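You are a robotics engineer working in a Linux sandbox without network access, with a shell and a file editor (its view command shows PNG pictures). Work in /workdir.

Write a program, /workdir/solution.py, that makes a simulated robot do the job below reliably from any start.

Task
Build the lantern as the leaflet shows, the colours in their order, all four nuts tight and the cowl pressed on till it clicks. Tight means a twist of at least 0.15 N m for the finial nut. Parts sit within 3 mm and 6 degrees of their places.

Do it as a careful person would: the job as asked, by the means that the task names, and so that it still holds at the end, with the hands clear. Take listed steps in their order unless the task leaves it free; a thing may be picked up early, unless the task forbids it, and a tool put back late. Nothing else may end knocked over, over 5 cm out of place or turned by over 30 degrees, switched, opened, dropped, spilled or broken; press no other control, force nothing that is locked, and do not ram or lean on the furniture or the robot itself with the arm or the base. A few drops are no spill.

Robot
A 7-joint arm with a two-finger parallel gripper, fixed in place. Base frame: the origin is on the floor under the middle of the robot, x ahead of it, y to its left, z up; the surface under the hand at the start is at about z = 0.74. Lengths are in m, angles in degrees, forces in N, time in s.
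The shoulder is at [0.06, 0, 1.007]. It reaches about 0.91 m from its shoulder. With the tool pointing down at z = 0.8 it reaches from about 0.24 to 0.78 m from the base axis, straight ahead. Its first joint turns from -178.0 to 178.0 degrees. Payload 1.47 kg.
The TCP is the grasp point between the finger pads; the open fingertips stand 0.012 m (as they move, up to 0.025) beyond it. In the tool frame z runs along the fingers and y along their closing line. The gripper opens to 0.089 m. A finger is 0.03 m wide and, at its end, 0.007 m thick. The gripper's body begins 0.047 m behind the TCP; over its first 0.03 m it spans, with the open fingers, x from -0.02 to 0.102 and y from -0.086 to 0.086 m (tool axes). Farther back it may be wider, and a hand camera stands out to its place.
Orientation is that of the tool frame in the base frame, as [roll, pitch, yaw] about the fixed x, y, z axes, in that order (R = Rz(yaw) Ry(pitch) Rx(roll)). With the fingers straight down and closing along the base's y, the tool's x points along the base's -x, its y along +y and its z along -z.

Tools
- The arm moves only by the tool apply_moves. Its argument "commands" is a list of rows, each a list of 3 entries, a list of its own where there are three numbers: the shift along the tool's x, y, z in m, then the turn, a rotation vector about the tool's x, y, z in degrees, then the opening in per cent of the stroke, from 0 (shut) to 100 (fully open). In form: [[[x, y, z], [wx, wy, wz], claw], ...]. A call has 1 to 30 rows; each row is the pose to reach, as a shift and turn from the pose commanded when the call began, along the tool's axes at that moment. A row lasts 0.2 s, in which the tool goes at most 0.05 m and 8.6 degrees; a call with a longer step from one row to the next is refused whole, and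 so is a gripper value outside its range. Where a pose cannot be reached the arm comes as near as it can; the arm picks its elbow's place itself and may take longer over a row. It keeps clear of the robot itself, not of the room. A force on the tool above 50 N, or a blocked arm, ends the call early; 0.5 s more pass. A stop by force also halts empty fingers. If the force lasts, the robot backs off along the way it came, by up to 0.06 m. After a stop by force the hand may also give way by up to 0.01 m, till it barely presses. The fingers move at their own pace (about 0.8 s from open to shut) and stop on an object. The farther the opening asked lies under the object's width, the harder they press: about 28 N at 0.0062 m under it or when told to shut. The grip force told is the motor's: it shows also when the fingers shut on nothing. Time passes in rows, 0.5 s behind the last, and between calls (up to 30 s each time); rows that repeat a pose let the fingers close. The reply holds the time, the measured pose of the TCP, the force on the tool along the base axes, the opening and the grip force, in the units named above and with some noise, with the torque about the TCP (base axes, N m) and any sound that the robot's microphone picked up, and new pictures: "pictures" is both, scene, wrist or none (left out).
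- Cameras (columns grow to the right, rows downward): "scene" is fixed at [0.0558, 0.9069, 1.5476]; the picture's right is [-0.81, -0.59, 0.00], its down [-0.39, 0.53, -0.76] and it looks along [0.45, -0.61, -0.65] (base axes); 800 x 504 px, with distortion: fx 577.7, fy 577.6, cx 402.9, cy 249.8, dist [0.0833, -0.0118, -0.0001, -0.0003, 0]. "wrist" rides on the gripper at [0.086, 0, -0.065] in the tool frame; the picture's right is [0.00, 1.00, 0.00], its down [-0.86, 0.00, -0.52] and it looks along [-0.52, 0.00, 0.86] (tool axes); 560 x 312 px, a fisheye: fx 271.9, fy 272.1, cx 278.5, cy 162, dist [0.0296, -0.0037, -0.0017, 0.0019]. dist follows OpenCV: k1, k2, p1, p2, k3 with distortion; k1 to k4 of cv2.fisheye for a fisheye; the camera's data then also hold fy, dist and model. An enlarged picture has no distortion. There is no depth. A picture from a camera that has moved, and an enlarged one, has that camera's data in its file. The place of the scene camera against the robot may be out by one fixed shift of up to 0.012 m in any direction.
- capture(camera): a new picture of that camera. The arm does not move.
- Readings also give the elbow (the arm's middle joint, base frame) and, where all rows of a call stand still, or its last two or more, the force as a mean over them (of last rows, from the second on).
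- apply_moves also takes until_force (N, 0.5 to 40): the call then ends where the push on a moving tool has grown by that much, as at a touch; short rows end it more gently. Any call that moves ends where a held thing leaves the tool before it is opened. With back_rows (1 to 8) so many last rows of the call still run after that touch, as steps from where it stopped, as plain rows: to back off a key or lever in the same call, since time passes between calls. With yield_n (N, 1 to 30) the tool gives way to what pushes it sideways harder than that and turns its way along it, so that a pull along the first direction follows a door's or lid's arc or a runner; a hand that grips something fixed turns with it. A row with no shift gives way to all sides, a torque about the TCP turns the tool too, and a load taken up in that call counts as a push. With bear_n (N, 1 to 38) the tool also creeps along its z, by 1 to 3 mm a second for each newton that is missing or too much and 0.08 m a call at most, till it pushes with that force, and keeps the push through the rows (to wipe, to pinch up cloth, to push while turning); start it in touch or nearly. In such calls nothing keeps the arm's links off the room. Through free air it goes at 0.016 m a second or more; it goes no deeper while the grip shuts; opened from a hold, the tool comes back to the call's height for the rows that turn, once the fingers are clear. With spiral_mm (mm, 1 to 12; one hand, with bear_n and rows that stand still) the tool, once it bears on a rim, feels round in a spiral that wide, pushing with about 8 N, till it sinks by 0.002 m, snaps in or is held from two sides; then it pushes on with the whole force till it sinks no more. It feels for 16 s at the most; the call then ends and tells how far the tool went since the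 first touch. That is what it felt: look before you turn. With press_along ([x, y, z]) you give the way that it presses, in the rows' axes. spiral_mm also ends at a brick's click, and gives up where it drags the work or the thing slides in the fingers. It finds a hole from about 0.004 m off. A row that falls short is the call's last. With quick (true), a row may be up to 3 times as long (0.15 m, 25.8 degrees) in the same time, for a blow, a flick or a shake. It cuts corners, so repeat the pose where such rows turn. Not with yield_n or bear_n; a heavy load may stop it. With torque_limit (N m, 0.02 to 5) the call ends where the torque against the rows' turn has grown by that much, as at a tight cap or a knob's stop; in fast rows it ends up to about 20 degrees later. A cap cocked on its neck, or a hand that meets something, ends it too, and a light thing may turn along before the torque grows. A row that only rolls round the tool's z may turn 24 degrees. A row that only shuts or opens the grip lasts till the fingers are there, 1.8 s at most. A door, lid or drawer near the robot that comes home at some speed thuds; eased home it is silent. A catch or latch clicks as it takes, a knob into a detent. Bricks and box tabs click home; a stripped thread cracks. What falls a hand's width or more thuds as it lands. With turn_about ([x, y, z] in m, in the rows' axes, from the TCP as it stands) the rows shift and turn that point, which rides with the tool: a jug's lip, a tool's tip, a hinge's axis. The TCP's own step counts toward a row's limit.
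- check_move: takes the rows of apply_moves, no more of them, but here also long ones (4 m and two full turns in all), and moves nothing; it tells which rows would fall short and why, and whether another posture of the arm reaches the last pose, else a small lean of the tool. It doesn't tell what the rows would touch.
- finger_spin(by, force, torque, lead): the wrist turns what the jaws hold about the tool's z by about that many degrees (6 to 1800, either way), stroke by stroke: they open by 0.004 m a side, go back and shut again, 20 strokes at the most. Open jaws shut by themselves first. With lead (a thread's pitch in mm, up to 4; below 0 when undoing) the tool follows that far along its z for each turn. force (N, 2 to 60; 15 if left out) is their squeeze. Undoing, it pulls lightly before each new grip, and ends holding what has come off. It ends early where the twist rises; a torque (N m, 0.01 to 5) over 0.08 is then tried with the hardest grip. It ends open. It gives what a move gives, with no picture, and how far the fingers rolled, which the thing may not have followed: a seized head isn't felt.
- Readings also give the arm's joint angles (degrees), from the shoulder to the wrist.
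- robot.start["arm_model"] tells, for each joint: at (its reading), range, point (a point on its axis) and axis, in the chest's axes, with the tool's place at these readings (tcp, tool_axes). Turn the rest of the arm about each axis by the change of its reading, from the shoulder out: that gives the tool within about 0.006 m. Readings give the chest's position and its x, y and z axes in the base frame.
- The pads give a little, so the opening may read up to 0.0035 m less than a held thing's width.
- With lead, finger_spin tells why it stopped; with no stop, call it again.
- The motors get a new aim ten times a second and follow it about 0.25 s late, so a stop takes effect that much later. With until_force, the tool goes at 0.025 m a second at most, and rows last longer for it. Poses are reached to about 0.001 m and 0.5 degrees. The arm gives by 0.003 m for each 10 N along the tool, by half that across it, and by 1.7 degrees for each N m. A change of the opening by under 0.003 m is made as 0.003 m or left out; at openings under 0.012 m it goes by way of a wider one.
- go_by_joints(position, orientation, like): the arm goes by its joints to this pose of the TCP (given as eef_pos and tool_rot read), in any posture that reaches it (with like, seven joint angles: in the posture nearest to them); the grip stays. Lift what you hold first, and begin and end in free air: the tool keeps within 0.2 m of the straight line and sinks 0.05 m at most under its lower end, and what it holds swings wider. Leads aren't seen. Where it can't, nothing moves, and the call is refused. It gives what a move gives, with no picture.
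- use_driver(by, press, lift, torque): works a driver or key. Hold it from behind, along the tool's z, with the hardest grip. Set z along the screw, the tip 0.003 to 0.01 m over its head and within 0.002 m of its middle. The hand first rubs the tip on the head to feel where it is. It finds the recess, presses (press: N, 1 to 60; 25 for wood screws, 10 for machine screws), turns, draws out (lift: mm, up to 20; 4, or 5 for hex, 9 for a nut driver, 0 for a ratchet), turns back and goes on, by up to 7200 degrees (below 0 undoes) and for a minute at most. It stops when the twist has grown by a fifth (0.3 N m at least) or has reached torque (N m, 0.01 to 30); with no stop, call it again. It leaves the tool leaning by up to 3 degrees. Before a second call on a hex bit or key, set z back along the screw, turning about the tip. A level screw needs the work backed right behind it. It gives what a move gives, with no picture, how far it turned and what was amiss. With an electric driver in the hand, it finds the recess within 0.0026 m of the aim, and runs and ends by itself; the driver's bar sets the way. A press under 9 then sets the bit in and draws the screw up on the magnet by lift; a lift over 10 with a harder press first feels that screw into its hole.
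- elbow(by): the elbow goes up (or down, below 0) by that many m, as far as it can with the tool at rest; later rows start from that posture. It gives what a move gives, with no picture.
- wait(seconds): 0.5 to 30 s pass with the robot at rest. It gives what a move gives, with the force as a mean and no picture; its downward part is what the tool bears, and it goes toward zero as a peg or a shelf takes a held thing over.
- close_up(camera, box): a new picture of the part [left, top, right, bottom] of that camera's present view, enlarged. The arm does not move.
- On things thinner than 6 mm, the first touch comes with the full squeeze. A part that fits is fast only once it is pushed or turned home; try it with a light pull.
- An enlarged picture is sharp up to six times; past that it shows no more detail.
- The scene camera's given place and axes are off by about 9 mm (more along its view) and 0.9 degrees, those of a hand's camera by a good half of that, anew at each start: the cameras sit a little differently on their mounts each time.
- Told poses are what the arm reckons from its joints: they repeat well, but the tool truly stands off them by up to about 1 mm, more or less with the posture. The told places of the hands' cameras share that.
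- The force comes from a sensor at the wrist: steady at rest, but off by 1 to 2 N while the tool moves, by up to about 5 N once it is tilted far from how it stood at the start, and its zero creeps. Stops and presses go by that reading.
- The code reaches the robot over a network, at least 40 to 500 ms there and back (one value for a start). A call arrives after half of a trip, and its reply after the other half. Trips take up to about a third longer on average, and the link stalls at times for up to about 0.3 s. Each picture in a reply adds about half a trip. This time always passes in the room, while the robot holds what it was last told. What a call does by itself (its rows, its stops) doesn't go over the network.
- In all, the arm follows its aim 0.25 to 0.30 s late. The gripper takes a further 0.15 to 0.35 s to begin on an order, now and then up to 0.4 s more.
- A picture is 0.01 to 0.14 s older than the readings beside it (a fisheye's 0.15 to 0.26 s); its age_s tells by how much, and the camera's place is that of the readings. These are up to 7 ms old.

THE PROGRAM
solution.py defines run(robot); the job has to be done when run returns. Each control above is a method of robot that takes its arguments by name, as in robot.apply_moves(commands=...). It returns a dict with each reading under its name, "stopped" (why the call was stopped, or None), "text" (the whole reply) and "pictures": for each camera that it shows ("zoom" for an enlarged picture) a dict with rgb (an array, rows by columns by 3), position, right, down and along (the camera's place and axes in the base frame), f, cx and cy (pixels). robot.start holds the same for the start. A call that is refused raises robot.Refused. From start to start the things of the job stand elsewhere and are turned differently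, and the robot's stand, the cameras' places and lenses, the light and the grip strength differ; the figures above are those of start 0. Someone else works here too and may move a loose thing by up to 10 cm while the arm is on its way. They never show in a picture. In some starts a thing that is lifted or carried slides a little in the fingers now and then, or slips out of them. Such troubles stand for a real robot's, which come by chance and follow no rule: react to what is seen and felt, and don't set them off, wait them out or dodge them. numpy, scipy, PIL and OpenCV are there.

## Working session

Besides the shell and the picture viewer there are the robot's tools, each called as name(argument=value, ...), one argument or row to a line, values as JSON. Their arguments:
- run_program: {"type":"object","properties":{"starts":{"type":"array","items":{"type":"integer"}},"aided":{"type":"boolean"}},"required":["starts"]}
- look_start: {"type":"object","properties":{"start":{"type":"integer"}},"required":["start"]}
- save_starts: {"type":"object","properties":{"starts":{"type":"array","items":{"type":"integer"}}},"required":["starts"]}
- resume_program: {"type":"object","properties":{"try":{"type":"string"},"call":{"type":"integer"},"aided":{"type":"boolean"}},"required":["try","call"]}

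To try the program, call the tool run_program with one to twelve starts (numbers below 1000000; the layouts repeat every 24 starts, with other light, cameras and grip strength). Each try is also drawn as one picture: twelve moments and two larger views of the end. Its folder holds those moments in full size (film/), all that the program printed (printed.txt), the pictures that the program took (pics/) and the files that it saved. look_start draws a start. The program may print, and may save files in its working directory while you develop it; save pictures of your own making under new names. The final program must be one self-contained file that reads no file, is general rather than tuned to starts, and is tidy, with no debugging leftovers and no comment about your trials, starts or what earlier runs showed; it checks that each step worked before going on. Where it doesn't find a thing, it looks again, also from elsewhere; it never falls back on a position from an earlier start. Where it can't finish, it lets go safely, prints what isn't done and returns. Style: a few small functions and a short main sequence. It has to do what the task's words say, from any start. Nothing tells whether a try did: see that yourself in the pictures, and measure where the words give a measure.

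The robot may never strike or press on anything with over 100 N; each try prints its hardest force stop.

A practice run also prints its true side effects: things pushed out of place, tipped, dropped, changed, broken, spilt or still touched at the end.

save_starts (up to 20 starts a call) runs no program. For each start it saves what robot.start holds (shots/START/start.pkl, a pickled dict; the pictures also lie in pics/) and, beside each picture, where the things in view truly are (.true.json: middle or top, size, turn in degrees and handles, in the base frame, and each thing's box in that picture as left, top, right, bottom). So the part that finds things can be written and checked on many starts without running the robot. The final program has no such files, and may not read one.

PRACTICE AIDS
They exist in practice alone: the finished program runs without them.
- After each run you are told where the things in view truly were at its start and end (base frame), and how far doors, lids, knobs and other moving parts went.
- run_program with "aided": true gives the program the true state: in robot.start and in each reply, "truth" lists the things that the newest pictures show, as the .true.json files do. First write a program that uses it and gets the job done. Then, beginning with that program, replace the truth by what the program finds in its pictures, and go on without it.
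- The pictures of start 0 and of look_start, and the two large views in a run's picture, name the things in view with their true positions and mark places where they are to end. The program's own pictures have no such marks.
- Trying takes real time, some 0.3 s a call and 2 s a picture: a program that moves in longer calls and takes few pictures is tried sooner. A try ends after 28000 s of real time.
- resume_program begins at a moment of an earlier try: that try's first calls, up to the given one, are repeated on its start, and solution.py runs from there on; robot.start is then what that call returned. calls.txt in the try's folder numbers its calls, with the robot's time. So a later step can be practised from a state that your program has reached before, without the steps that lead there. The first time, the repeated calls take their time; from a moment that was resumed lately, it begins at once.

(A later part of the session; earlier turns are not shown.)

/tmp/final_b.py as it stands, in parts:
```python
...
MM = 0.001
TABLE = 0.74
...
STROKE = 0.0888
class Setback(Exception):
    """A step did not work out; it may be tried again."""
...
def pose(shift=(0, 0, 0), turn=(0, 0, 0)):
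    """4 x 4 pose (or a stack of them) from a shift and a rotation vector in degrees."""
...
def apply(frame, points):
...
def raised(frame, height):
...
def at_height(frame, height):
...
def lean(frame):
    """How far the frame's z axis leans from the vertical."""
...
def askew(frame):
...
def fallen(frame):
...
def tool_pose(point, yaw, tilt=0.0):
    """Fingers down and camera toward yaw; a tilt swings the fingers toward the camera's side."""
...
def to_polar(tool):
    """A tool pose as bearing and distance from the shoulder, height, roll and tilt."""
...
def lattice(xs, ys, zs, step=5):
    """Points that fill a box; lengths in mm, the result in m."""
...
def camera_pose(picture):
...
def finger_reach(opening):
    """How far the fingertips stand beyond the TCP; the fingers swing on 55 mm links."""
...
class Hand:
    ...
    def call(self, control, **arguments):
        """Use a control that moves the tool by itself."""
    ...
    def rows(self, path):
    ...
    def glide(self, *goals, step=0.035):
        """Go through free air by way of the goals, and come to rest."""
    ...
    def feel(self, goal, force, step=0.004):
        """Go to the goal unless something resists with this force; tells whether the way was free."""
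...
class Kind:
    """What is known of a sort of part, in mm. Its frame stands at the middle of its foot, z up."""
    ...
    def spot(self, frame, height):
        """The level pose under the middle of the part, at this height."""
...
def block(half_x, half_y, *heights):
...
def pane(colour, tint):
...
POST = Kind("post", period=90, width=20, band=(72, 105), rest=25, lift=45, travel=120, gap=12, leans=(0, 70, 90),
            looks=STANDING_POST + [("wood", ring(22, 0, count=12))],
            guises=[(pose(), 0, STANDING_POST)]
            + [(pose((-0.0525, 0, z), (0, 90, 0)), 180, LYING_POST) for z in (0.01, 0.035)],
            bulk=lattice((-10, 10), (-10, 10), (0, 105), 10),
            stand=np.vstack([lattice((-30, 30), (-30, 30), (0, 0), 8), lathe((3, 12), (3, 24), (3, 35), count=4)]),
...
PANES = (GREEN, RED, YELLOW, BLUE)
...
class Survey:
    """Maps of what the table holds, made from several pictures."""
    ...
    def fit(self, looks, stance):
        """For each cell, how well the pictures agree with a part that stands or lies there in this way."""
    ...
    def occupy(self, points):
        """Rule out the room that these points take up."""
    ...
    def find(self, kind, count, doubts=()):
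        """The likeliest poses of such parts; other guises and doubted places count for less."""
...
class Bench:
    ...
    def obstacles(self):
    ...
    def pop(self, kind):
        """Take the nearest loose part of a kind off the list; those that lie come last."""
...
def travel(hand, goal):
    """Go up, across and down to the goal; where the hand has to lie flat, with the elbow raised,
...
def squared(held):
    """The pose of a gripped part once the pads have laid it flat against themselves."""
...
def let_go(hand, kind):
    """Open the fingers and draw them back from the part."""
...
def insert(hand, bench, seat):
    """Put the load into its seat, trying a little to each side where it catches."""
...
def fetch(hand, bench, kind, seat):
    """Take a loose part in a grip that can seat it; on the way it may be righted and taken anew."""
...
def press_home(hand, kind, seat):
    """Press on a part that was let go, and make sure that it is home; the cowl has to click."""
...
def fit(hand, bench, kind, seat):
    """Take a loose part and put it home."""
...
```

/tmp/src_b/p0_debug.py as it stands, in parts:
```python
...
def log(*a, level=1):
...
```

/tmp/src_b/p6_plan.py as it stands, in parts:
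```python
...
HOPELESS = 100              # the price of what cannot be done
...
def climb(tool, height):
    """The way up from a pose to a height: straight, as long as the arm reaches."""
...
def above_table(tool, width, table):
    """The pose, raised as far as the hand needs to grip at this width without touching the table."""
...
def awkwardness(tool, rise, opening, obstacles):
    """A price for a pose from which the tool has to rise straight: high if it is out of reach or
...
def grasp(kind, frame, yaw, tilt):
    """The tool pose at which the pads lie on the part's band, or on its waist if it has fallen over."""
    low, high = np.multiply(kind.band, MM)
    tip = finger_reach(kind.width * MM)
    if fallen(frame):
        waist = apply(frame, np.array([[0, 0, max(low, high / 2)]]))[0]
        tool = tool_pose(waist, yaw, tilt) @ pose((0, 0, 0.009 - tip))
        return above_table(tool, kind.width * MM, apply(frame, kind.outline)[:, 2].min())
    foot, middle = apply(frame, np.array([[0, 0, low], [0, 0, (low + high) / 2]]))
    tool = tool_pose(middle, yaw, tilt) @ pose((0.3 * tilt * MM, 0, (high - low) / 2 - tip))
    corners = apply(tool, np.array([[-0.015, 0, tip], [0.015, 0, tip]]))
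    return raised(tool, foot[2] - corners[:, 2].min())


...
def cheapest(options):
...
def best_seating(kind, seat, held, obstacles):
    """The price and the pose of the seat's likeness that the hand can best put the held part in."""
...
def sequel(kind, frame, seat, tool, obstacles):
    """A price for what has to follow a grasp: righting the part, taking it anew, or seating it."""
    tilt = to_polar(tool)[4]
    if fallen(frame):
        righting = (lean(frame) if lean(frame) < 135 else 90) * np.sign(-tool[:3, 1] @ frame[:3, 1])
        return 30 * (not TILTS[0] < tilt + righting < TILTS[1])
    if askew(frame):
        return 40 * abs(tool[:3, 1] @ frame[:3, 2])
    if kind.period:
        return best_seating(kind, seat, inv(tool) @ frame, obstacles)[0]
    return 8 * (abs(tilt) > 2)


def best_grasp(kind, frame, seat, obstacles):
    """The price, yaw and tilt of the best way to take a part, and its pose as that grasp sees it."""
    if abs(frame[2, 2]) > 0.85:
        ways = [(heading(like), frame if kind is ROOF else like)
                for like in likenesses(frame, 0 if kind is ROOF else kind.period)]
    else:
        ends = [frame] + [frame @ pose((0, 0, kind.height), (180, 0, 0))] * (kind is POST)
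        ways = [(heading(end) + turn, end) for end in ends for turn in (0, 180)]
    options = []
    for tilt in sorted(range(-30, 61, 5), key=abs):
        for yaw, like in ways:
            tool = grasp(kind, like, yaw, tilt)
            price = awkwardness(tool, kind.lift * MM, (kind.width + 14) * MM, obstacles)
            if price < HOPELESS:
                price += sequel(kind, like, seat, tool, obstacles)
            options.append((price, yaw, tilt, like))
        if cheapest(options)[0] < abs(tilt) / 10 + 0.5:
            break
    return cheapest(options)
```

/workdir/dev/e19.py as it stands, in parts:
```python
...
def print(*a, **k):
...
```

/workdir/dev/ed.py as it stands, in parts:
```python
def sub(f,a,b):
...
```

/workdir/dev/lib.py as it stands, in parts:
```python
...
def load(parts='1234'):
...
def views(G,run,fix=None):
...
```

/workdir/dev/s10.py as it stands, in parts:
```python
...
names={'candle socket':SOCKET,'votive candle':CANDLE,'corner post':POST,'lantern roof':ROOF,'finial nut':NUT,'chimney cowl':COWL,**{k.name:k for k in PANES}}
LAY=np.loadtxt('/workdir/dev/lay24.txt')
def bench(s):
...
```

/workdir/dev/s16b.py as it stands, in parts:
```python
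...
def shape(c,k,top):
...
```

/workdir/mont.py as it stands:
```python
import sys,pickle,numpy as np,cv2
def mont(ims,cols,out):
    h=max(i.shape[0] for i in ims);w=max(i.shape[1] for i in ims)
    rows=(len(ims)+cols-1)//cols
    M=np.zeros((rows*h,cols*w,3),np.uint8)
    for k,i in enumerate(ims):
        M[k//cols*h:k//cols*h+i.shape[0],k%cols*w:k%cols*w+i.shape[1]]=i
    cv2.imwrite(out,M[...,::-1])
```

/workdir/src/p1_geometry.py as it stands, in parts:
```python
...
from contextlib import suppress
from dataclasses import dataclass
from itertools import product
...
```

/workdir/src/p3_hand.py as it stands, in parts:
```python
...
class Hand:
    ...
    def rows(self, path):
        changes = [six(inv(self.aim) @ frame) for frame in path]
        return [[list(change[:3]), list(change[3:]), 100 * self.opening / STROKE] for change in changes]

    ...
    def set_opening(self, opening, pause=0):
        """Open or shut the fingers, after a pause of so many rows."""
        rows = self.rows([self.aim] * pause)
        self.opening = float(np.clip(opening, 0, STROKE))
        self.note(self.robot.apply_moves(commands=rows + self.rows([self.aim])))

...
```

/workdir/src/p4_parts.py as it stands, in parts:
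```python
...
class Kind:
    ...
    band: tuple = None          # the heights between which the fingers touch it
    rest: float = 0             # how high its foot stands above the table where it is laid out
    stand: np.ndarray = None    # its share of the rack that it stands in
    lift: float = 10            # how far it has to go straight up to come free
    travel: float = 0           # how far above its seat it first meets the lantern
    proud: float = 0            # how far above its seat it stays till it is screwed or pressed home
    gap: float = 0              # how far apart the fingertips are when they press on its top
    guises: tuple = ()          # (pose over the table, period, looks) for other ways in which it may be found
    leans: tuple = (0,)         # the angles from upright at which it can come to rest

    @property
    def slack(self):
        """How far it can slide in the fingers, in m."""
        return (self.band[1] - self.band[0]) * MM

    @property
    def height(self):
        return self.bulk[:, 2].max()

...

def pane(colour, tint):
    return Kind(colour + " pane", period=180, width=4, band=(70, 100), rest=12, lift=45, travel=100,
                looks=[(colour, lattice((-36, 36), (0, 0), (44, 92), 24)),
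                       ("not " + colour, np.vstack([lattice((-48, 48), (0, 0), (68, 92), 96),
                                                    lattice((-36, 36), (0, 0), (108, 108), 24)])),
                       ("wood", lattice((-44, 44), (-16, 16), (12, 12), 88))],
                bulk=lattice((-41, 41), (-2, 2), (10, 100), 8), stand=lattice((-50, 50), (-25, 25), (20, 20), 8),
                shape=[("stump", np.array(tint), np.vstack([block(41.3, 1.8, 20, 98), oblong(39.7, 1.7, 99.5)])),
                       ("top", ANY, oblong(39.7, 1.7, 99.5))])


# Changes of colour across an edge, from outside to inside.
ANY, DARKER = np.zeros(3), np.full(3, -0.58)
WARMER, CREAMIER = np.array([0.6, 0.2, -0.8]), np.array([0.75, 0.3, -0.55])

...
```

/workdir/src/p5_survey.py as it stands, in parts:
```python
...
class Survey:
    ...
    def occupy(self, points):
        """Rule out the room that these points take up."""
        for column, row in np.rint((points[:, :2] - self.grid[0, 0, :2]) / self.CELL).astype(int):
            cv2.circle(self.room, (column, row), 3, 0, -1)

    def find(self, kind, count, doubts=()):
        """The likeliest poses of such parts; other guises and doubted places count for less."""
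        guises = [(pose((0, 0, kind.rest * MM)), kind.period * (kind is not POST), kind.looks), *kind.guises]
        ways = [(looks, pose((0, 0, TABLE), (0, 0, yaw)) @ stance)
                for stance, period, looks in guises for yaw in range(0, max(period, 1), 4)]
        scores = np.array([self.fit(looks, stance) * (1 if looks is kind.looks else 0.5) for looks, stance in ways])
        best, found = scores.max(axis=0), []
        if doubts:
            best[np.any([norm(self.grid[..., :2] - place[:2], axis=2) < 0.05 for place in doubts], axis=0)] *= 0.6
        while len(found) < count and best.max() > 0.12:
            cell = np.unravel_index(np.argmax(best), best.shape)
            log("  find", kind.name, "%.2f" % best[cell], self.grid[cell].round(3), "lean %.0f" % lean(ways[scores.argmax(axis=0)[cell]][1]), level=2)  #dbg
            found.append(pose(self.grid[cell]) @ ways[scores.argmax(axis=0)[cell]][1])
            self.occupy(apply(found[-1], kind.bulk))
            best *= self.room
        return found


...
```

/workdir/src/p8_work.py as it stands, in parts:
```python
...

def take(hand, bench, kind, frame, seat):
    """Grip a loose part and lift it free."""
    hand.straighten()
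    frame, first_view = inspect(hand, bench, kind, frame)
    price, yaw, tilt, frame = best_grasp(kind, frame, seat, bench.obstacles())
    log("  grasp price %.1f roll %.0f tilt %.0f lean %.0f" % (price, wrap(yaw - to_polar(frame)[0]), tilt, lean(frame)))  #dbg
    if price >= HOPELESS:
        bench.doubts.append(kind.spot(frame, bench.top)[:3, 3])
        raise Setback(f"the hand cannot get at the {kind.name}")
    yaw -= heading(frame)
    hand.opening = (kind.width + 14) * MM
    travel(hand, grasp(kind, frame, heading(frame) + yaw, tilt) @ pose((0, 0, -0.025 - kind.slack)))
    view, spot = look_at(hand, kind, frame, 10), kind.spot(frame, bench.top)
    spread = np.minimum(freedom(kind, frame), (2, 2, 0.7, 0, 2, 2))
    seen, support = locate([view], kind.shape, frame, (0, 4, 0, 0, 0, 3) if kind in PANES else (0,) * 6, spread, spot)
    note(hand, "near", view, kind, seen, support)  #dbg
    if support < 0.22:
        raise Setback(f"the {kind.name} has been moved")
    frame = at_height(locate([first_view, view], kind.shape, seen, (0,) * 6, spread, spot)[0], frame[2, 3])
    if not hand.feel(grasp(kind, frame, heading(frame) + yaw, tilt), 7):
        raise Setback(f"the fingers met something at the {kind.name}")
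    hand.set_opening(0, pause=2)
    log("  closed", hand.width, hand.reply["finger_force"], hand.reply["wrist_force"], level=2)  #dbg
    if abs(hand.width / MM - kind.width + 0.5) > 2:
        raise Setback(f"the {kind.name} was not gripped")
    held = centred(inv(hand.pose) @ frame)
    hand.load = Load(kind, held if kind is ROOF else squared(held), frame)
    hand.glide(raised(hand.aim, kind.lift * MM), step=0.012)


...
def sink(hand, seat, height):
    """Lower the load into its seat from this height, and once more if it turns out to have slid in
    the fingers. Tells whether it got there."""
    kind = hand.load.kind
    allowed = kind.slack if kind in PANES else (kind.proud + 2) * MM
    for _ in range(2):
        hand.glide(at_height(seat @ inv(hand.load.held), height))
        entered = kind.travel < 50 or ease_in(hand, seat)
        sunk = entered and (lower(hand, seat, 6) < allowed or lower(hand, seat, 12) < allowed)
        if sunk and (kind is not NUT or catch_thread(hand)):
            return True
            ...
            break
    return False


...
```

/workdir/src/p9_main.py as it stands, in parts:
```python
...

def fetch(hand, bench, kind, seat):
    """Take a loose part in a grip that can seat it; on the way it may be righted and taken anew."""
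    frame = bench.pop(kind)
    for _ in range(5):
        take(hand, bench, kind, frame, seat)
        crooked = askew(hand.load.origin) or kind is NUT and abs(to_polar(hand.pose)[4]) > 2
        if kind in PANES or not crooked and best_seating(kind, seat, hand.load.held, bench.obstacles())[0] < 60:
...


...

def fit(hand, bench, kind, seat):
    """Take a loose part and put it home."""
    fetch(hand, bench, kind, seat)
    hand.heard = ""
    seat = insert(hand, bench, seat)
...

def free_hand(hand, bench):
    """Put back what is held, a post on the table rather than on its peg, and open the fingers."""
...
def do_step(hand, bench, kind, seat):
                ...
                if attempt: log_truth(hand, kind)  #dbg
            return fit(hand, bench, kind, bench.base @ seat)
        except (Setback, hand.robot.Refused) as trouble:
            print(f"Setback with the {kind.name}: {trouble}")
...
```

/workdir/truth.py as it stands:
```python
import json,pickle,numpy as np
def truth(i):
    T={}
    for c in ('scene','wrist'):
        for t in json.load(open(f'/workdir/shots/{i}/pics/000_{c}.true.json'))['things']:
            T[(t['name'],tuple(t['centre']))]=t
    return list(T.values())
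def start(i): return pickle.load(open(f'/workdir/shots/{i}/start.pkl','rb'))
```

View /workdir/v/fail59.png

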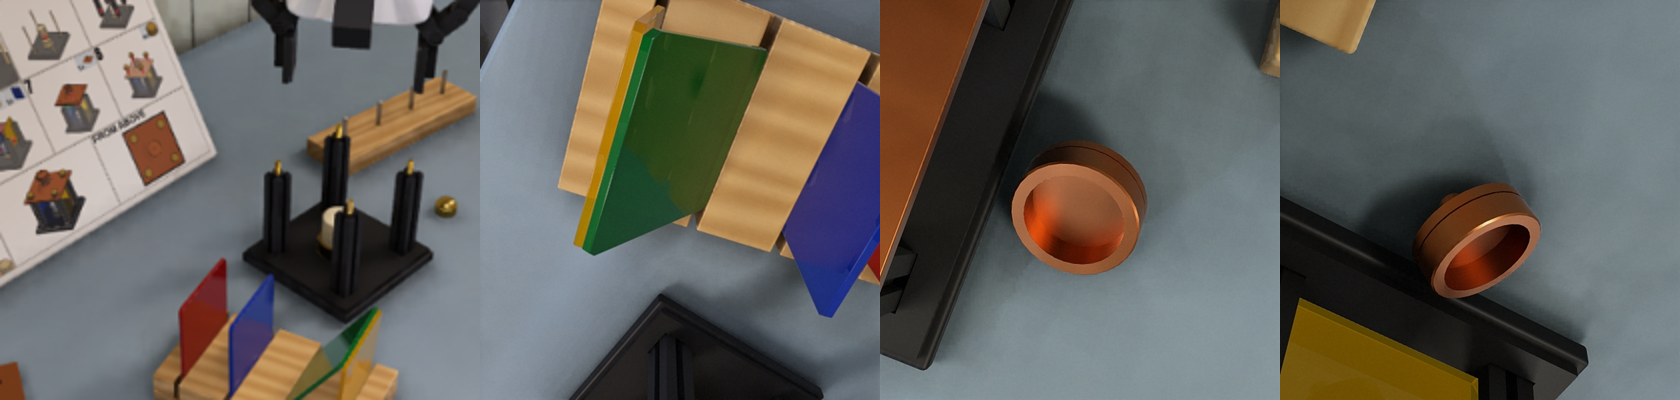

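```bash
cd /workdir && grep -l "LOST" dev/e*.py; for r in $(ls runs | cut -c1-3 | sort -u | tail -26); do n=$(cat runs/${r}_*/log1.txt 2>/dev/null | grep -c "^  DONE"); m=$(cat runs/${r}_*/log1.txt 2>/dev/null | grep -c "^  LOST"); echo -n "$r:$n/$m "; done; echo; cat $(grep -l "LOST" dev/e*.py | sort -V | tail -1); cat src/p0*; cat dev/slips.py | head -20
```

```text
dev/e19.py
034:0/0 035:0/0 036:0/0 037:0/0 038:0/0 039:0/0 040:0/0 041:0/0 042:0/0 043:0/0 044:22/7 045:19/5 046:0/0 047:0/0 048:0/0 049:0/0 050:0/0 051:0/0 052:0/0 053:0/0 054:0/0 055:0/0 056:0/0 057:0/0 058:0/0 059:0/0 

real_insert = insert
DROPPED = set()
import builtins
def print(*a, **k):
    if k: builtins.print(*a, **k)
def insert(hand, bench, seat):
    n = len(bench.fitted)
    if n in DROPPED or hand.load.kind not in KINDS: return real_insert(hand, bench, seat)
    DROPPED.add(n)
    kind = hand.load.kind
    _, seat = best_seating(kind, seat, hand.load.held, bench.obstacles())
    goal = raised(seat, kind.travel * MM + kind.slack + 0.003) @ inv(hand.load.held)
    height = TABLE + 0.19 + norm(hand.load.held[:3, 3])
    up, down = climb(hand.aim, height), climb(goal, height)[::-1]
    across = [within_reach(frame) for frame in hand.path(up[-1], down[0], 0.035)]
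    k = int(RNG.uniform(0, 0.3) * len(across))
    hand.glide(*up, *across[:max(k - 2, 0)])
    path = across[max(k - 2, 0):k + 2]
    rows = hand.rows(path); hand.opening = (kind.width + 8) * MM; later = hand.rows(path)
    hand.call("apply_moves", commands=rows[:1] + later[1:] + later[-1:] * 3)
    hand.load = None
    raise Setback("DROP %d/%d" % (k, len(across)))

def run(robot):
    global RNG
    robot = Spy(robot)
    hand = Hand(robot); bench = Bench(hand)
    RNG = np.random.default_rng(int(abs(robot.start["pictures"]["scene"]["f"]) * 100))
    for kind, seat in STEPS[:6]:
        n = len(bench.fitted)
        try:
            do_step(hand, bench, kind, seat); log("  DONE")
        except Exception as t:
            log("  LOST", t)
            if not isinstance(t, DeadEnd): log(traceback.format_exc())
            bench.fitted.append((kind, bench.base @ seat))
            try: free_hand(hand, bench); bench.survey()
            except Exception: pass

    dump()
KINDS = [POST]
import pickle, time, traceback
KEPT = []
LEVEL = 1
def log(*a, level=1):
    with open("log%d.txt" % 2, "a") as f: print(*a, file=f)
    if level == 1:
        with open("log1.txt", "a") as f: print(*a, file=f)
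def keep(view, hand):
    view.n = len(KEPT)
    KEPT.append(dict(picture=view.picture, frame=view.frame, tool=view.tool, pose=hand.pose, width=hand.width, fix=hand.camera_fix, t=hand.reply["t"], q=hand.reply["joint angles"], free=view.free > 0.5, fits=[]))
def dump():
    pickle.dump(KEPT, open("views.pkl", "wb"))
TN={'socket':'candle socket','candle':'votive candle','post':'corner post','roof':'lantern roof','nut':'finial nut','cowl':'chimney cowl'}
class Spy:
    def __init__(self, robot): self.r=robot; self.start=robot.start; self.Refused=robot.Refused; self.truth=None; self.n=0
    def __getattr__(self, name):
        def f(**k):
            self.n+=1
            r=getattr(self.r,name)(**k)
            if r.get("truth"): self.truth=r["truth"]
            if name not in ("apply_moves","capture","close_up") or "bear_n" in k or r.get("heard"): log("    [%d]"%self.n,name,{a:b for a,b in k.items() if a!="commands"},r["text"][:900].replace("\n"," | "),level=2)
            return r
        return f
def note(hand, what, view, kind, frame, support):
    KEPT[view.n]["fits"].append((what, kind.name, frame, support))
    tr = getattr(hand.robot, "truth", None); e=""
    if isinstance(tr, dict): tr=tr.get("things")
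    tr=[t for t in tr or [] if t["name"]==TN.get(kind.name,kind.name)]
    if tr:
        c=lambda t: apply(frame,np.array([[0,0,kind.height/2]]))[0]
        t=min(tr,key=lambda t:norm(t["centre"]-c(t)))
        KEPT[view.n]["truth"]=t
        e="err %s tilt %s/%.0f"%(((c(t)-t["centre"])*1000).round(1),t.get("tilt"),lean(frame))+(" dyaw %.1f"%wrap(heading(frame)-t["yaw"],kind.period) if kind.period else "")
    log("  %s #%d [%s]" % (what, view.n, getattr(hand.robot,"n","")), (frame[:3, 3] * 1000).round(1), "sup %.2f" % support, "t %.0f" % hand.reply["t"], e)
np.set_printoptions(suppress=True, linewidth=200)
def log_truth(hand, kind):
    tr = getattr(hand.robot, "truth", None) or []
    log("  TRUTH", [(t["name"], t["centre"], t.get("tilt")) for t in tr if kind and t["name"]==TN.get(kind.name,kind.name)])
import glob,re,sys
lo=int(sys.argv[1]) if len(sys.argv)>1 else 0
for d in sorted(glob.glob('runs/*_start*')):
    if int(d.split('/')[1][:3])<lo: continue
    try: L=open(d+'/log1.txt').read().splitlines()
    except Exception: continue
    cur=''
    for i,l in enumerate(L):
        if re.match(r'^[A-Z ]+$',l): cur=l.lower()
        if l.startswith('SETBACK') and ('left the tool' in l or 'slipped' in l or 'fallen off' in l):
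            tr=[x for x in L[i:i+12] if 'TRUTH' in x]
            t=re.findall(r"\[([-\d., ]+)\], (\d+)",tr[0]) if tr else []
            print(d[5:],cur,re.sub(r' +',' ',l[l.rfind(' t '):]),'|',[(a.split(', ')[2],b) for a,b in t])
```

```bash
cd /workdir && cat src/p2*
```

```text
# ---------------------------------------------------------------- pictures

def camera_pose(picture):
    frame = np.eye(4)
    frame[:3] = np.array([picture[key] for key in ("right", "down", "along", "position")]).T
    frame[:3, :3] = Rotation.from_matrix(frame[:3, :3]).as_matrix()
    return frame


def shrunk(picture, focal):
    """The picture at no more than this focal length."""
    size = len(picture["rgb"])
    scale = round(size * min(1, focal / picture["f"])) / size
    rgb = cv2.resize(picture["rgb"], None, fx=scale, fy=scale, interpolation=cv2.INTER_AREA)
    centre = {key: (picture[key] + 0.5) * scale - 0.5 for key in ("cx", "cy")}
    return {**picture, **centre, "rgb": rgb, "f": picture["f"] * scale}


class View:
    """A picture with the pose of its camera and the patches that the fingers cover."""

    def __init__(self, picture, frame):
        self.picture, self.frame = picture, frame
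        self.rgb = picture["rgb"]
        self.free = np.ones(self.rgb.shape[:2], np.float32)
        self.smoothed = {}

    def pixels(self, points, frame=None):
        """Where points of the base frame show in the picture."""
        local = apply(inv(self.frame if frame is None else frame), points)
        lens, off_axis = self.picture, norm(local[..., :2], axis=-1, keepdims=True) + 1e-12
        if lens.get("model") == "fisheye":
            angle = np.arctan2(off_axis, local[..., 2:])
            radius = angle * np.polyval([*lens["dist"][::-1], 1], np.minimum(angle, 1.4) ** 2)
        else:
            radius = off_axis / np.maximum(local[..., 2:], MM)
        focal = (lens["f"], lens.get("fy", lens["f"]))
        return local[..., :2] / off_axis * radius * focal + (lens["cx"], lens["cy"])

    def cover(self, corners):
        outline = cv2.convexHull(np.clip(self.pixels(corners), -9999, 9999).astype(np.int32))
        cv2.fillConvexPoly(self.free, outline, 0.0)

    def tones(self, blur):
        if blur not in self.smoothed:
            self.smoothed[blur] = cv2.GaussianBlur(np.sqrt(self.rgb / np.float32(255)), (0, 0), blur)
        return self.smoothed[blur]

    def sees(self, pixels):
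        return sample(self.free, pixels) > 0.99


def sample(image, pixels):
    """The image's values at a table of pixel positions; zero outside it."""
    table = np.asarray(pixels, np.float32)
    values = cv2.remap(image, table.reshape(-1, table.shape[-2], 2), None, cv2.INTER_LINEAR)
    return values.reshape(table.shape[:-1] + image.shape[2:])


def edge_points(view, shape, frame, gap=6):
    """Points on the edges that a shape shows, in its own frame, with the outward normals in the
    picture and the change of colour to expect from outside to inside.

    A shape is a list of (style, change, corners): a "solid" shows the outline of its corners,
    a "stump" that outline without its foot; "top" and "under" are loops on a face that looks that way.
    """
    found, camera = [], (inv(frame) @ view.frame)[:3, 3]
    for style, change, corners in shape:
        facing = {"top": 1, "under": -1}.get(style)
        if facing and facing * (camera[2] - corners[0, 2]) < 0.2 * norm(camera - corners[0]):
            continue
        spots = np.float32(view.pixels(apply(frame, corners)))
        order = np.arange(len(corners)) if facing else cv2.convexHull(spots, returnPoints=False)[:, 0]
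        outward = np.sign(cv2.contourArea(spots[order], True)) * np.array([1, -1])
        for i, j in zip(order, np.roll(order, -1)):
            run = spots[j] - spots[i]
            at_foot = max(corners[i, 2], corners[j, 2]) == corners[:, 2].min()
            if norm(run) > 0.1 and not (style == "stump" and at_foot):
                count = int(np.clip(norm(run) / gap, 1, 100))
                found += [(corners[i] + (corners[j] - corners[i]) * (k + 0.5) / count,
                           run[::-1] * outward / norm(run), change) for k in range(count)]
    return [np.array(column) for column in zip(*found)]


def contrast(step, changes):
    """How much of a step in colour goes the expected way; all of it where no way is expected."""
    return np.where(changes.any(axis=-1), np.maximum((step * changes).sum(axis=-1), 0), norm(step, axis=-1))


def nearest_edges(view, spots, normals, changes, reach):
    """How far along each normal the best edge lies, in pixels, and whether there is one."""
    offsets = np.arange(-reach - 1.5, reach + 1.6, 0.5)
    lines = spots[:, None] + normals[:, None] * offsets[:, None]
    tangents = (normals[:, ::-1] * (1, -1))[:, None]
    profile = sum(sample(view.tones(1.0), lines + tangents * side) for side in (-2, 0, 2)) / 3
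    slope, offsets = contrast(profile[:, :-2] - profile[:, 2:], changes[:, None]), offsets[1:-1]
    best = np.argmax((slope * np.exp(-0.5 * (offsets / reach) ** 2))[:, 1:-1], axis=1) + 1
    before, peak, after = (slope[np.arange(len(best)), best + k] for k in (-1, 0, 1))
    fraction = 0.5 * (before - after) / np.minimum(before - 2 * peak + after, -1e-9)
    found = (peak >= np.maximum(before, after)) & (peak > 0.01) & view.sees(lines).all(axis=1)
    return offsets[best] + 0.5 * np.clip(fraction, -1, 1), found


def solve(misses, values, spread, scale):
    """Robust Gauss-Newton steps on misses(values), with a pull of the values toward zero."""
    for _ in range(4):
        miss = misses(values)
        slopes = np.array([misses(values + step) - miss for step in np.diag(spread) * 0.001]).T / 0.001
        weighted = slopes.T * (0.25 / (1 + (miss / scale) ** 2))
        change = np.linalg.solve(weighted @ slopes + np.eye(len(values)), weighted @ miss + values / spread)
        values = values - change * spread
    return values


def fit_edges(views, shape, frames, values, spread, reaches):
    """Tune values till the shape lies on the pictures' edges; frames(values, view) gives the poses
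    of the shape and of the camera. Returns the values and the share of the edges that were met."""
    for reach in reaches:
        matches, visible = [], 0
        for view in views:
            frame, camera = frames(values, view)
            points, normals, changes = edge_points(view, shape, view.frame @ inv(camera) @ frame)
            spots = view.pixels(apply(frame, points), camera)
            offsets, found = nearest_edges(view, spots, normals, changes, reach)
            edges = spots + normals * offsets[:, None]
            matches.append((view, points[found], edges[found], normals[found]))
            visible += view.sees(spots).sum()

        def misses(trial):
            parts = []
            for view, points, edges, normals in matches:
                frame, camera = frames(trial, view)
                parts.append(((view.pixels(apply(frame, points), camera) - edges) * normals).sum(axis=1))
            return np.concatenate(parts)

        values = solve(misses, values, spread, max(0.7, reach / 4))
    return values, (np.abs(misses(values)) < 1.5).sum() / max(visible, 30)


def best_shift(view, shape, guess, pivot, spans):
    """The change of pose about the pivot, within the spans, that lays the shape on the most edges."""
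    points, normals, changes = edge_points(view, shape, guess, gap=12)
    points = apply(inv(pivot) @ guess, points)
    step = np.clip(max(spans[:3]) / 10, 0.4 * MM, 1.5 * MM)
    steps = [step] * 3 + [np.degrees(step / norm(np.cross(axis, points), axis=1).max()) for axis in np.eye(3)]
    counts = [min(int(span / size), 20) for span, size in zip(spans, steps)]
    axes = [np.linspace(-span, span, 2 * count + 1) * (count > 0) for span, count in zip(spans, counts)]
    shifts = np.stack(np.meshgrid(*axes), -1).reshape(-1, 6)
    width = max(1.5, 0.6 * step * view.picture["f"] / norm(guess[:3, 3] - view.frame[:3, 3]))
    tones, scores = view.tones(round(width * 0.6, 1)), []
    for batch in np.array_split(shifts, len(shifts) // 2000 + 1):
        spots = view.pixels(apply(pivot @ nudge(batch), points))
        outer, inner = spots + normals * width, spots - normals * width
        strength = contrast(sample(tones, inner) - sample(tones, outer), changes)
        scores.append((strength / (strength + 0.08) * view.sees(outer) * view.sees(inner)).mean(axis=1))
    return shifts[np.argmax(np.concatenate(scores))]


def locate(views, shape, guess, spans, spread, pivot=None):
    """The pose of a shape near a guess, and the share of its edges that the pictures bear out.

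    spans and spread tell how far to search and how far the guess may be out, as shifts in mm and
    turns in degrees along the axes of the pivot.
    """
    pivot = guess if pivot is None else pivot
    units = np.array([MM] * 3 + [1] * 3)

    def frames(change, view):
        return pivot @ nudge(change) @ inv(pivot) @ guess, view.frame

    change = best_shift(views[-1], shape, guess, pivot, units * spans) if any(spans) else np.zeros(6)
    change, support = fit_edges(views, shape, frames, change, units * spread + 1e-7, (9, 5, 3, 2))
    return frames(change, views[0])[0], support
```

```bash
cd /workdir && python dev/slips.py 20 | cut -c1-150 | sed 's/_start/_/; s/ t [0-9]* \[[^]]*\]//' | cut -c1-110; for r in 052 059; do grep -H "left the tool" runs/${r}_*/printed.txt | sed 's/.printed.txt:Setback with the//; s/: the arm was stopped: stopped in//; s/: the held.*//; s/runs.//'; done | tr '\n' ';'
```

```text
024_9 post  [ 0. -0. 46.] | [('0.818', '0'), ('0.818', '0'), ('0.818', '0'), ('0.818', '0')]
026_10 cowl  [ -0. -0. 109.] | [('0.753', '0')]
026_14 nut  [ 31. 84. 190.] | [('0.749', '0'), ('0.749', '0'), ('0.749', '0'), ('0.875', '0')]
026_33 nut  [ 59. -386. 191.] | [('0.749', '0'), ('0.749', '180'), ('0.749', '0'), ('0.749', '0')]
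026_33 nut  [ -3. 0. 113.] | [('0.875', '0'), ('0.878', '90'), ('0.749', '0'), ('0.875', '0')]
027_20 post  [ 2. 6. 165.] | [('0.807', '0'), ('0.75', '90'), ('0.818', '0'), ('0.818', '0')]
027_25 roof  [ -3. -14. 190.] | [('0.766', '0')]
027_27 post  [-1. 0. 45.] | [('0.818', '0'), ('0.818', '0'), ('0.818', '0'), ('0.818', '0')]
027_27 post  [-0. 1. 45.] | [('0.818', '0'), ('0.807', '0'), ('0.818', '0'), ('0.818', '0')]
027_27 roof  [-1. -2. 87.] | [('0.766', '0')]
027_27 nut  [ -1. 0. 136.] | [('0.749', '0'), ('0.749', '0'), ('0.749', '0'), ('0.749', '0')]
033_5   righted t | [('0.753', '90'), ('0.749', '0'), ('0.749', '0'), ('0.749', '0')]
034_15 nut  [ 1. 0. 61.] | [('0.749', '0'), ('0.749', '0'), ('0.875', '0'), ('0.749', '0')]
034_20 nut  [102. 89. 191.] | [('0.749', '0'), ('0.749', '0'), ('0.749', '0'), ('0.749', '0')]
034_20 nut  [-0. 0. 62.] | [('0.749', '0'), ('0.749', '0'), ('0.749', '0'), ('0.749', '0')]
034_21 socket  [ -4. -19. 153.] | [('0.75', '0')]
034_25 yellow pane  [-0. -0. 46.] | [('0.802', '0')]
040_12 cowl  [ 72. 228. 189.] | [('0.753', '0')]
040_48 yellow pane  [-1. -0. 45.] | [('0.802', '0')]
040_52 post  [-0. 0. 44.] | [('0.807', '0'), ('0.807', '0'), ('0.807', '0'), ('0.818', '0')]
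041_21 post  [-0. 0. 46.] | [('0.807', '0'), ('0.818', '0'), ('0.818', '0'), ('0.818', '0')]
041_21 roof  [-0. -1. 91.] | [('0.766', '0')]
041_21 roof  [125. 32. 190.] | [('0.782', '10')]
041_45 post  [-127. 4. 165.] | [('0.793', '0'), ('0.818', '0'), ('0.818', '0'), ('0.818', '0')]
041_45 post  [-339. -103. 165.] | [('0.807', '0'), ('0.807', '0'), ('0.807', '0'), ('0.793', '0')]
041_56 nut  [ -1. -0. 148.] | [('0.749', '180'), ('0.875', '0'), ('0.749', '0'), ('0.749', '0')]
045_62 post  [ 0. -1. 44.] | [('0.807', '0'), ('0.807', '0'), ('0.768', '111'), ('0.807', '0')]
045_70 socket  [ -1. 0. 119.] | [('0.75', '0')]
045_70 socket  [-1. 0. 26.] | [('0.75', '0')]
046_21 nut  [ 0. -0. 110.] | [('0.749', '0'), ('0.875', '0'), ('0.875', '0'), ('0.875', '0')]
046_71 roof  [-0. 0. 92.] | [('0.766', '0')]
046_73 roof  [-1. -1. 87.] | [('0.766', '0')]
046_77 red pane  [ 0. 0. 45.] | [('0.802', '0')]
046_77 nut  [-1. 1. 48.] | [('0.749', '0'), ('0.749', '0'), ('0.749', '0'), ('0.749', '0')]
046_78 nut  [ -0. 0. 130.] | [('0.749', '0'), ('0.875', '0'), ('0.749', '0'), ('0.875', '0')]
051_82 post  [-0. 0. 45.] | [('0.807', '0'), ('0.807', '0'), ('0.807', '0'), ('0.818', '0')]
057_85 post  [-0. 0. 45.] | [('0.807', '0'), ('0.807', '0'), ('0.818', '0'), ('0.818', '0')]
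057_85 post  [-1. 0. 45.] | [('0.807', '0'), ('0.807', '0'), ('0.807', '0'), ('0.818', '0')]
057_86 post  [-43. 136. 164.] | [('0.818', '0'), ('0.818', '0'), ('0.818', '0'), ('0.818', '0')]
057_86 green pane  [-1. 1. 45.] | [('0.802', '0')]
058_85 post  [-208. 222. 164.] | [('0.807', '0'), ('0.807', '0'), ('0.807', '0'), ('0.793', '0')]
058_86 post  [-125. 152. 165.] | [('0.818', '0'), ('0.793', '0'), ('0.807', '0'), ('0.807', '0')]
058_86 yellow pane  [ 113. -208. 177.] | [('0.753', '94')]
052_start113 nut row 17;052_start113 nut row 4;052_start113 nut row 11;052_start113 nut row 27;052_start114 nut row 3;052_start115 nut row 22;059_start123 green pane row 5;059_start125 nut row 6;059_start125 cowl row 13;059_start127 socket row 5;059_start128 nut row 5;059_start128 nut row 13;059_start128 nut row 5;
```

```bash
cd /workdir && sed -n 1,19p src/p1* && python - <<'P'
import sys; sys.path.insert(0,'/workdir/dev')
from ed import sub
sub('p1',"from dataclasses import dataclass","from dataclasses import dataclass, replace")
# hand: clip the opening where rows are made
sub('p3',"100 * self.opening / STROKE] for change in changes]","100 * min(self.opening / STROKE, 1)] for change in changes]")
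sub('p3',"self.opening = float(np.clip(opening, 0, STROKE))","self.opening = float(opening)")
# parts
sub('p4','''    leans: tuple = (0,)         # the angles from upright at which it can come to rest
''','''    leans: tuple = (0,)         # the angles from upright at which it can come to rest
    by_edges: bool = False      # whether it is a fallen pane, to be taken by its side edges
''')
sub('p4','''def pane(colour, tint):
    return Kind(''','''def pane(colour, tint):
    face = [(colour, lattice((-33, 33), (0, 0), (8, 92), 28)),
            ("not " + colour, np.vstack([lattice((-50, 50), (0, 0), (10, 90), 100),
                                         lattice((-32, 32), (0, 0), (-9, 109), 120)]))]
    return Kind(''')
sub('p4','''                bulk=lattice((-41, 41), (-2, 2), (10, 100), 8), stand''','''                guises=[(pose((0, 0.05, z), (90, 0, 0)), 180, face) for z in (0.002, 0.016, 0.034)]
                + [(pose((0, 0, 0.03), (33, 0, 0)), 360, face)],
                bulk=lattice((-41, 41), (-2, 2), (10, 100), 8), stand''')
sub('p4','''

# Changes of colour across''','''

def edgewise(kind, frame):
    """A fallen pane as a part of its own, with y across its width. The fingers go near its end, or to its
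    middle if it leans on the next pane, and let it only so far into its grooves."""
    low = 80 if fallen(frame) else 44
    corners = np.vstack([block(1.8, 39.7, 0, 100), block(2, 41.3, 2, 98)])
    return replace(kind, by_edges=True, width=82.6, band=(low, low + 20), travel=low - 22,
                   bulk=lattice((-2, 2), (-41, 41), (0, 100), 8), shape=[("solid", kind.shape[0][1], corners)])


# Changes of colour across''')
sub('p5','''        for column, row in np.rint((points[:, :2] - self.grid[0, 0, :2]) / self.CELL).astype(int):''','''        for column, row in np.rint((points[:, :2] - self.grid[0, 0, :2]) / self.CELL).astype(int):''')
sub('p5','''            self.occupy(apply(found[-1], kind.bulk))
''','''            bulk = apply(found[-1], kind.bulk)
            self.occupy(bulk[bulk[:, 2] < TABLE + 0.07] if kind in PANES else bulk)
''')
# planning
sub('p6','''        return above_table(tool, kind.width * MM, apply(frame, kind.outline)[:, 2].min())''',
'''        return above_table(tool, kind.width * MM, apply(frame, kind.outline)[:, 2].min() - 2 * MM * kind.by_edges)''')
sub('p6','''    tilt = to_polar(tool)[4]
    if fallen(frame):
''','''    tilt = to_polar(tool)[4]
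    if kind.by_edges:
        held = squared(inv(tool) @ frame)
        return HOPELESS if abs(frame[2, 1]) > 0.07 else best_seating(kind, seat, held, obstacles)[0]
    if fallen(frame):
''')
sub('p6',"(180, 0, 0))] * (kind is POST)","(180, 0, 0))] * (kind is POST or kind.by_edges)")
s=open('/workdir/src/p6_plan.py').read().rstrip('\n')
s+='''


def best_drag(top, spots, obstacles):
    """The price of drawing a part by the point on its top to one of the spots, and the tool's first and last pose."""
    def hindrance(spot):
        room = norm(obstacles[::3, None, :2] - np.linspace(top, spot, 9)[:, :2], axis=2).min(axis=0)
        return norm((spot - top)[:2]) - 3 * np.minimum(room, 0.11).mean() + 9 * (room[0] - room.min())

    way, options = pose((min(spots, key=hindrance) - top) * (1, 1, 0)), []
    for yaw, tilt in product(range(0, 360, 15), (0, 15, 30, 45)):
        tool = tool_pose(top, yaw, tilt) @ pose((0.015 * (tilt > 0), 0, -finger_reach(0)))
        options.append((max(awkwardness(end, 0.03, 0, obstacles) for end in (tool, way @ tool)), tool, way @ tool))
    return cheapest(options)


'''
open('/workdir/src/p6_plan.py','w').write(s)
# work
sub('p8','''def take(hand, bench, kind, frame, seat):''','''def drag_clear(hand, bench, kind, frame):
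    """Draw a part out into the open, with the shut fingertips bearing on its top."""
    middle = kind.spot(frame, 0)[:3, 3]
    top = middle + (0, 0, apply(frame, kind.outline)[:, 2].max())
    price, first, last = best_drag(top, bench.bare, bench.obstacles())
    log("  drag %.1f" % price, to_polar(first).round(2), (last - first)[:2, 3].round(3))  #dbg
    if price < HOPELESS:
        hand.opening = 0
        travel(hand, raised(first, 0.02))
        hand.feel(at_height(first, first[2, 3] - top[2] + bench.top), 3)
        path = [pose((last - first)[:3, 3] * share) @ hand.aim for share in np.linspace(0, 1, 30)]
        hand.call("apply_moves", commands=hand.rows(path), bear_n=4, press_along=list(-hand.aim[2, :3]))
        log("  dragged", hand.reply["text"][:300].replace("\\n", "|"))  #dbg
        hand.glide(raised(hand.aim, 0.03))


def take(hand, bench, kind, frame, seat):''')
sub('p8','''        bench.doubts.append(kind.spot(frame, bench.top)[:3, 3])
        raise Setback(f"the hand cannot''','''        bench.doubts.append(kind.spot(frame, bench.top)[:3, 3])
        if fallen(frame) or not kind.rest:
            drag_clear(hand, bench, kind, frame)
        raise Setback(f"the hand cannot''')
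sub('p8',"entered = kind.travel < 50 or ease_in","entered = kind.height < 60 or ease_in")
sub('p9','''def fetch(hand, bench, kind, seat):
    """Take a loose part in a grip that can seat it; on the way it may be righted and taken anew."""
    frame = bench.pop(kind)
''','''def fetch(hand, bench, kind, frame, seat):
    """Take a loose part in a grip that can seat it; on the way it may be righted and taken anew."""
''')
sub('p9','''def fit(hand, bench, kind, seat):
    """Take a loose part and put it home."""
    fetch(hand, bench, kind, seat)
''','''def fit(hand, bench, kind, frame, seat):
    """Take a loose part and put it home."""
    fetch(hand, bench, kind, frame, seat)
''')
sub('p9','''def free_hand(hand, bench):''','''def fit_by_edges(hand, bench, kind, frame, seat):
    """Take a fallen pane by its side edges, let it go as deep in its grooves as can be, and press it home."""
    edges, quarter = edgewise(kind, frame), pose(turn=(0, 0, 90))
    part_way = raised(seat, (kind.travel - edges.travel) * MM) @ quarter
    take(hand, bench, edges, frame @ quarter, part_way)
    insert(hand, bench, part_way)
    let_go(hand, edges)
    hand.glide(*climb(hand.aim, TABLE + 0.27))
    press_home(hand, kind, seat)
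    bench.fitted.append((kind, seat))


def free_hand(hand, bench):''')
sub('p9','''            return fit(hand, bench, kind, bench.base @ seat)
''','''            frame = bench.pop(kind)
            way = fit_by_edges if kind in PANES and askew(frame) else fit
            return way(hand, bench, kind, frame, bench.base @ seat)
''')
P
./mk.sh && cat dev/lib.py | head -40; ls runs/059_start123/pics | sed -n '1,4p'; cat runs/059_start123/pics/358_wrist.json | head -c 600
```

```text
"""Build the lantern of the leaflet: socket, candle, posts, panes, roof, nuts and cowl."""
from contextlib import suppress
from dataclasses import dataclass
from itertools import product

import cv2
import numpy as np
from numpy.linalg import inv, norm
from scipy.spatial.transform import Rotation

MM = 0.001
TABLE = 0.74
HIGH = TABLE + 0.36
SHOULDER = np.array([0.06, 0.0, 1.007])
STROKE = 0.0888


class Setback(Exception):
    """A step did not work out; it may be tried again."""
import glob,pickle,sys,numpy as np,cv2
sys.path.insert(0,'/workdir')
from mont import mont
from truth import truth,start
REMASK=True
def load(parts='1234'):
    G={'__name__':'sol'}
    fs=sorted(glob.glob('/workdir/src/p[%s]_*.py'%parts))
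    for f in fs[:1]+['/workdir/src/p0_debug.py']+fs[1:]:
        exec(compile(open(f).read(),f,'exec'),G)
    G['log']=lambda *a,**k: None
    return G
def views(G,run,fix=None):
    out=[]
    for v in pickle.load(open(f'/workdir/runs/{run}/views.pkl','rb')):
        if v['picture'].get('model')!='fisheye' and v['picture']['f']>610:
            v['picture']=G['shrunk'](v['picture'],600); v['free']=cv2.resize(v['free'].astype(np.float32),v['picture']['rgb'].shape[1::-1],interpolation=cv2.INTER_AREA)
        w=G['View'](v['picture'],v['frame'] if fix is None else G['camera_pose'](v['picture'])@fix); w.free=v['free'].astype(np.float32); w.tool=v['tool']; w.rec=v
        if REMASK:
            w.free[:]=1; m=7 if v['picture'].get('model')=='fisheye' else 0.5
            for box in G['finger_boxes'](v['width']): w.cover(G['apply'](w.tool,G['lattice'](*np.add(box,(-m,m)),step=15)))
        out.append(w)
    return out
def overlay(G,view,shape,frame,scale=1.0,gamma=0.6,crop=None):
    im=(255*(view.rgb/255.)**gamma).astype(np.uint8)
    P,N,C=G['edge_points'](view,shape,frame); S=view.pixels(G['apply'](frame,P)); off,found=G['nearest_edges'](view,S,N,C,2)
    seen=view.sees(S); o=np.zeros(2)
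    if crop:
        lo=np.maximum(S.min(0)-crop,0).astype(int); hi=(S.max(0)+crop).astype(int); im=im[lo[1]:hi[1],lo[0]:hi[0]]; o=lo
        scale=scale/max(im.shape[:2]) if scale>10 else scale
    im=cv2.resize(im,None,fx=scale,fy=scale,interpolation=cv2.INTER_AREA if scale<1 else cv2.INTER_CUBIC)
    for s,f,d,v in zip(S,found,off,seen):
        if not np.isfinite(s).all() or abs(s).max()>5000: continue
        c=(0,255,0) if f and abs(d)<1.5 else (255,0,0) if v else (0,0,255)
        cv2.circle(im,tuple(np.round(((s-o+.5)*scale-.5)*16).astype(int)),14,c,-1,cv2.LINE_AA,4)
    return im
000_scene.json
000_scene.png
000_wrist.json
000_wrist.png
{"position": [0.4032, -0.3601, 1.2045], "right": [-0.7246, -0.6891, 0.0057], "down": [-0.6846, 0.7189, -0.1205], "along": [0.0789, -0.0912, -0.9927], "f": 271.9, "cx": 278.5, "cy": 162.0, "fy": 272.1, "dist": [0.0296, -0.0037, -0.0017, 0.0019], "model": "fisheye", "age_s": 0.184}
```

```bash
cd /workdir && cat > dev/p1.py <<'P'
import sys,time; sys.path.insert(0,'/workdir/dev')
from lib import *
G=load('1234567'); globals().update({k:v for k,v in G.items() if not k.startswith('__') and k not in('load','views')})
def surveys(V):
    out=[];cur=[]
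    for v in V:
        if v.picture.get('model')=='fisheye': cur.append(v)
        else: cur=[]
        if len(cur)==8: out.append(cur); cur=[]
    return out
for run in sys.argv[1:]:
    V=views(G,run); S=surveys(V)
    pick=[S[0]]+S[-3:] if len(S)>3 else S
    for k,vs in enumerate(pick):
        fix=inv(camera_pose(V[-1].picture))@V[-1].frame
        for v in vs: v.frame=camera_pose(v.picture)@fix
        t=time.time(); s=Survey(vs,np.array([0.55,0.2,0.74]))
        r=[]
        for kind in sorted(PANES,key=lambda k:k.name):
            msg=[]; G['log']=lambda *a,**k: msg.append(a[2])
            f=s.find(kind,1)
            r.append("%s %s %s l%.0f"%(kind.name[:3],msg[0],(apply(f[0],np.array([[0,0,.05]]))[0]*1000).round().astype(int),lean(f[0])) if f else kind.name[:3]+' -')
        print(run[:3]+run[9:],k,' | '.join(r),'%.0fs'%(time.time()-t))
P
python dev/p1.py 058_start86 057_start85 057_start88 057_start86
```

```text
05886 0 blu 0.38 [482 428 802] l0 | gre 0.29 [430 424 802] l0 | red 0.39 [534 428 802] l0 | yel 0.44 [382 416 802] l0 3s
05886 1 blu 0.35 [482 424 802] l0 | gre 0.27 [502 301 812] l33 | red 0.21 [554 248 812] l33 | yel 0.32 [390 264 756] l90 3s
05886 2 blu 0.39 [482 424 802] l0 | gre 0.26 [500 301 812] l33 | red 0.24 [ 640 -423  812] l33 | yel 0.38 [390 264 756] l90 3s
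05886 3 blu 0.33 [482 428 802] l0 | gre 0.27 [502 297 812] l33 | red 0.24 [549 253 812] l33 | yel 0.33 [386 264 756] l90 3s
05785 0 blu 0.49 [490 436 802] l0 | gre 0.41 [442 424 802] l0 | red 0.41 [542 448 802] l0 | yel 0.51 [394 412 802] l0 3s
05785 1 blu 0.38 [486 432 802] l0 | gre 0.26 [505 254 812] l33 | red 0.32 [510 440 802] l0 | yel 0.51 [390 412 802] l0 3s
05785 2 blu 0.47 [486 436 802] l0 | gre 0.27 [503 248 812] l33 | red 0.27 [ 569 -460  812] l33 | yel 0.50 [394 416 802] l0 3s
05785 3 blu 0.43 [486 436 802] l0 | gre 0.29 [504 245 812] l33 | red 0.26 [ 501 -465  812] l33 | yel 0.45 [394 412 802] l0 3s
05788 0 blu 0.52 [642 328 802] l0 | gre 0.39 [594 340 802] l0 | red 0.44 [694 320 802] l0 | yel 0.47 [542 348 802] l0 3s
05788 1 blu 0.46 [642 332 802] l0 | gre 0.27 [552 153 812] l33 | red 0.23 [ 315 -459  812] l33 | yel 0.49 [546 348 802] l0 3s
05788 2 blu 0.47 [642 332 802] l0 | gre 0.29 [551 148 812] l33 | red 0.25 [ 311 -311  812] l33 | yel 0.47 [546 348 802] l0 3s
05788 3 blu 0.45 [638 332 802] l0 | gre 0.27 [549 156 812] l33 | red 0.25 [ 315 -463  812] l33 | yel 0.48 [542 348 802] l0 3s
05786 0 blu 0.40 [482 428 802] l0 | gre 0.28 [434 420 802] l0 | red 0.40 [534 428 802] l0 | yel 0.43 [382 416 802] l0 3s
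05786 1 blu 0.40 [478 428 802] l0 | gre 0.32 [430 424 802] l0 | red 0.41 [534 428 802] l0 | yel 0.48 [382 420 802] l0 3s
05786 2 blu 0.40 [482 428 802] l0 | gre 0.30 [430 420 802] l0 | red 0.41 [534 428 802] l0 | yel 0.46 [378 420 802] l0 3s
05786 3 blu - | gre 0.45 [453 419 812] l33 | red 0.33 [530 432 802] l0 | yel 0.46 [378 416 802] l0 3s
```

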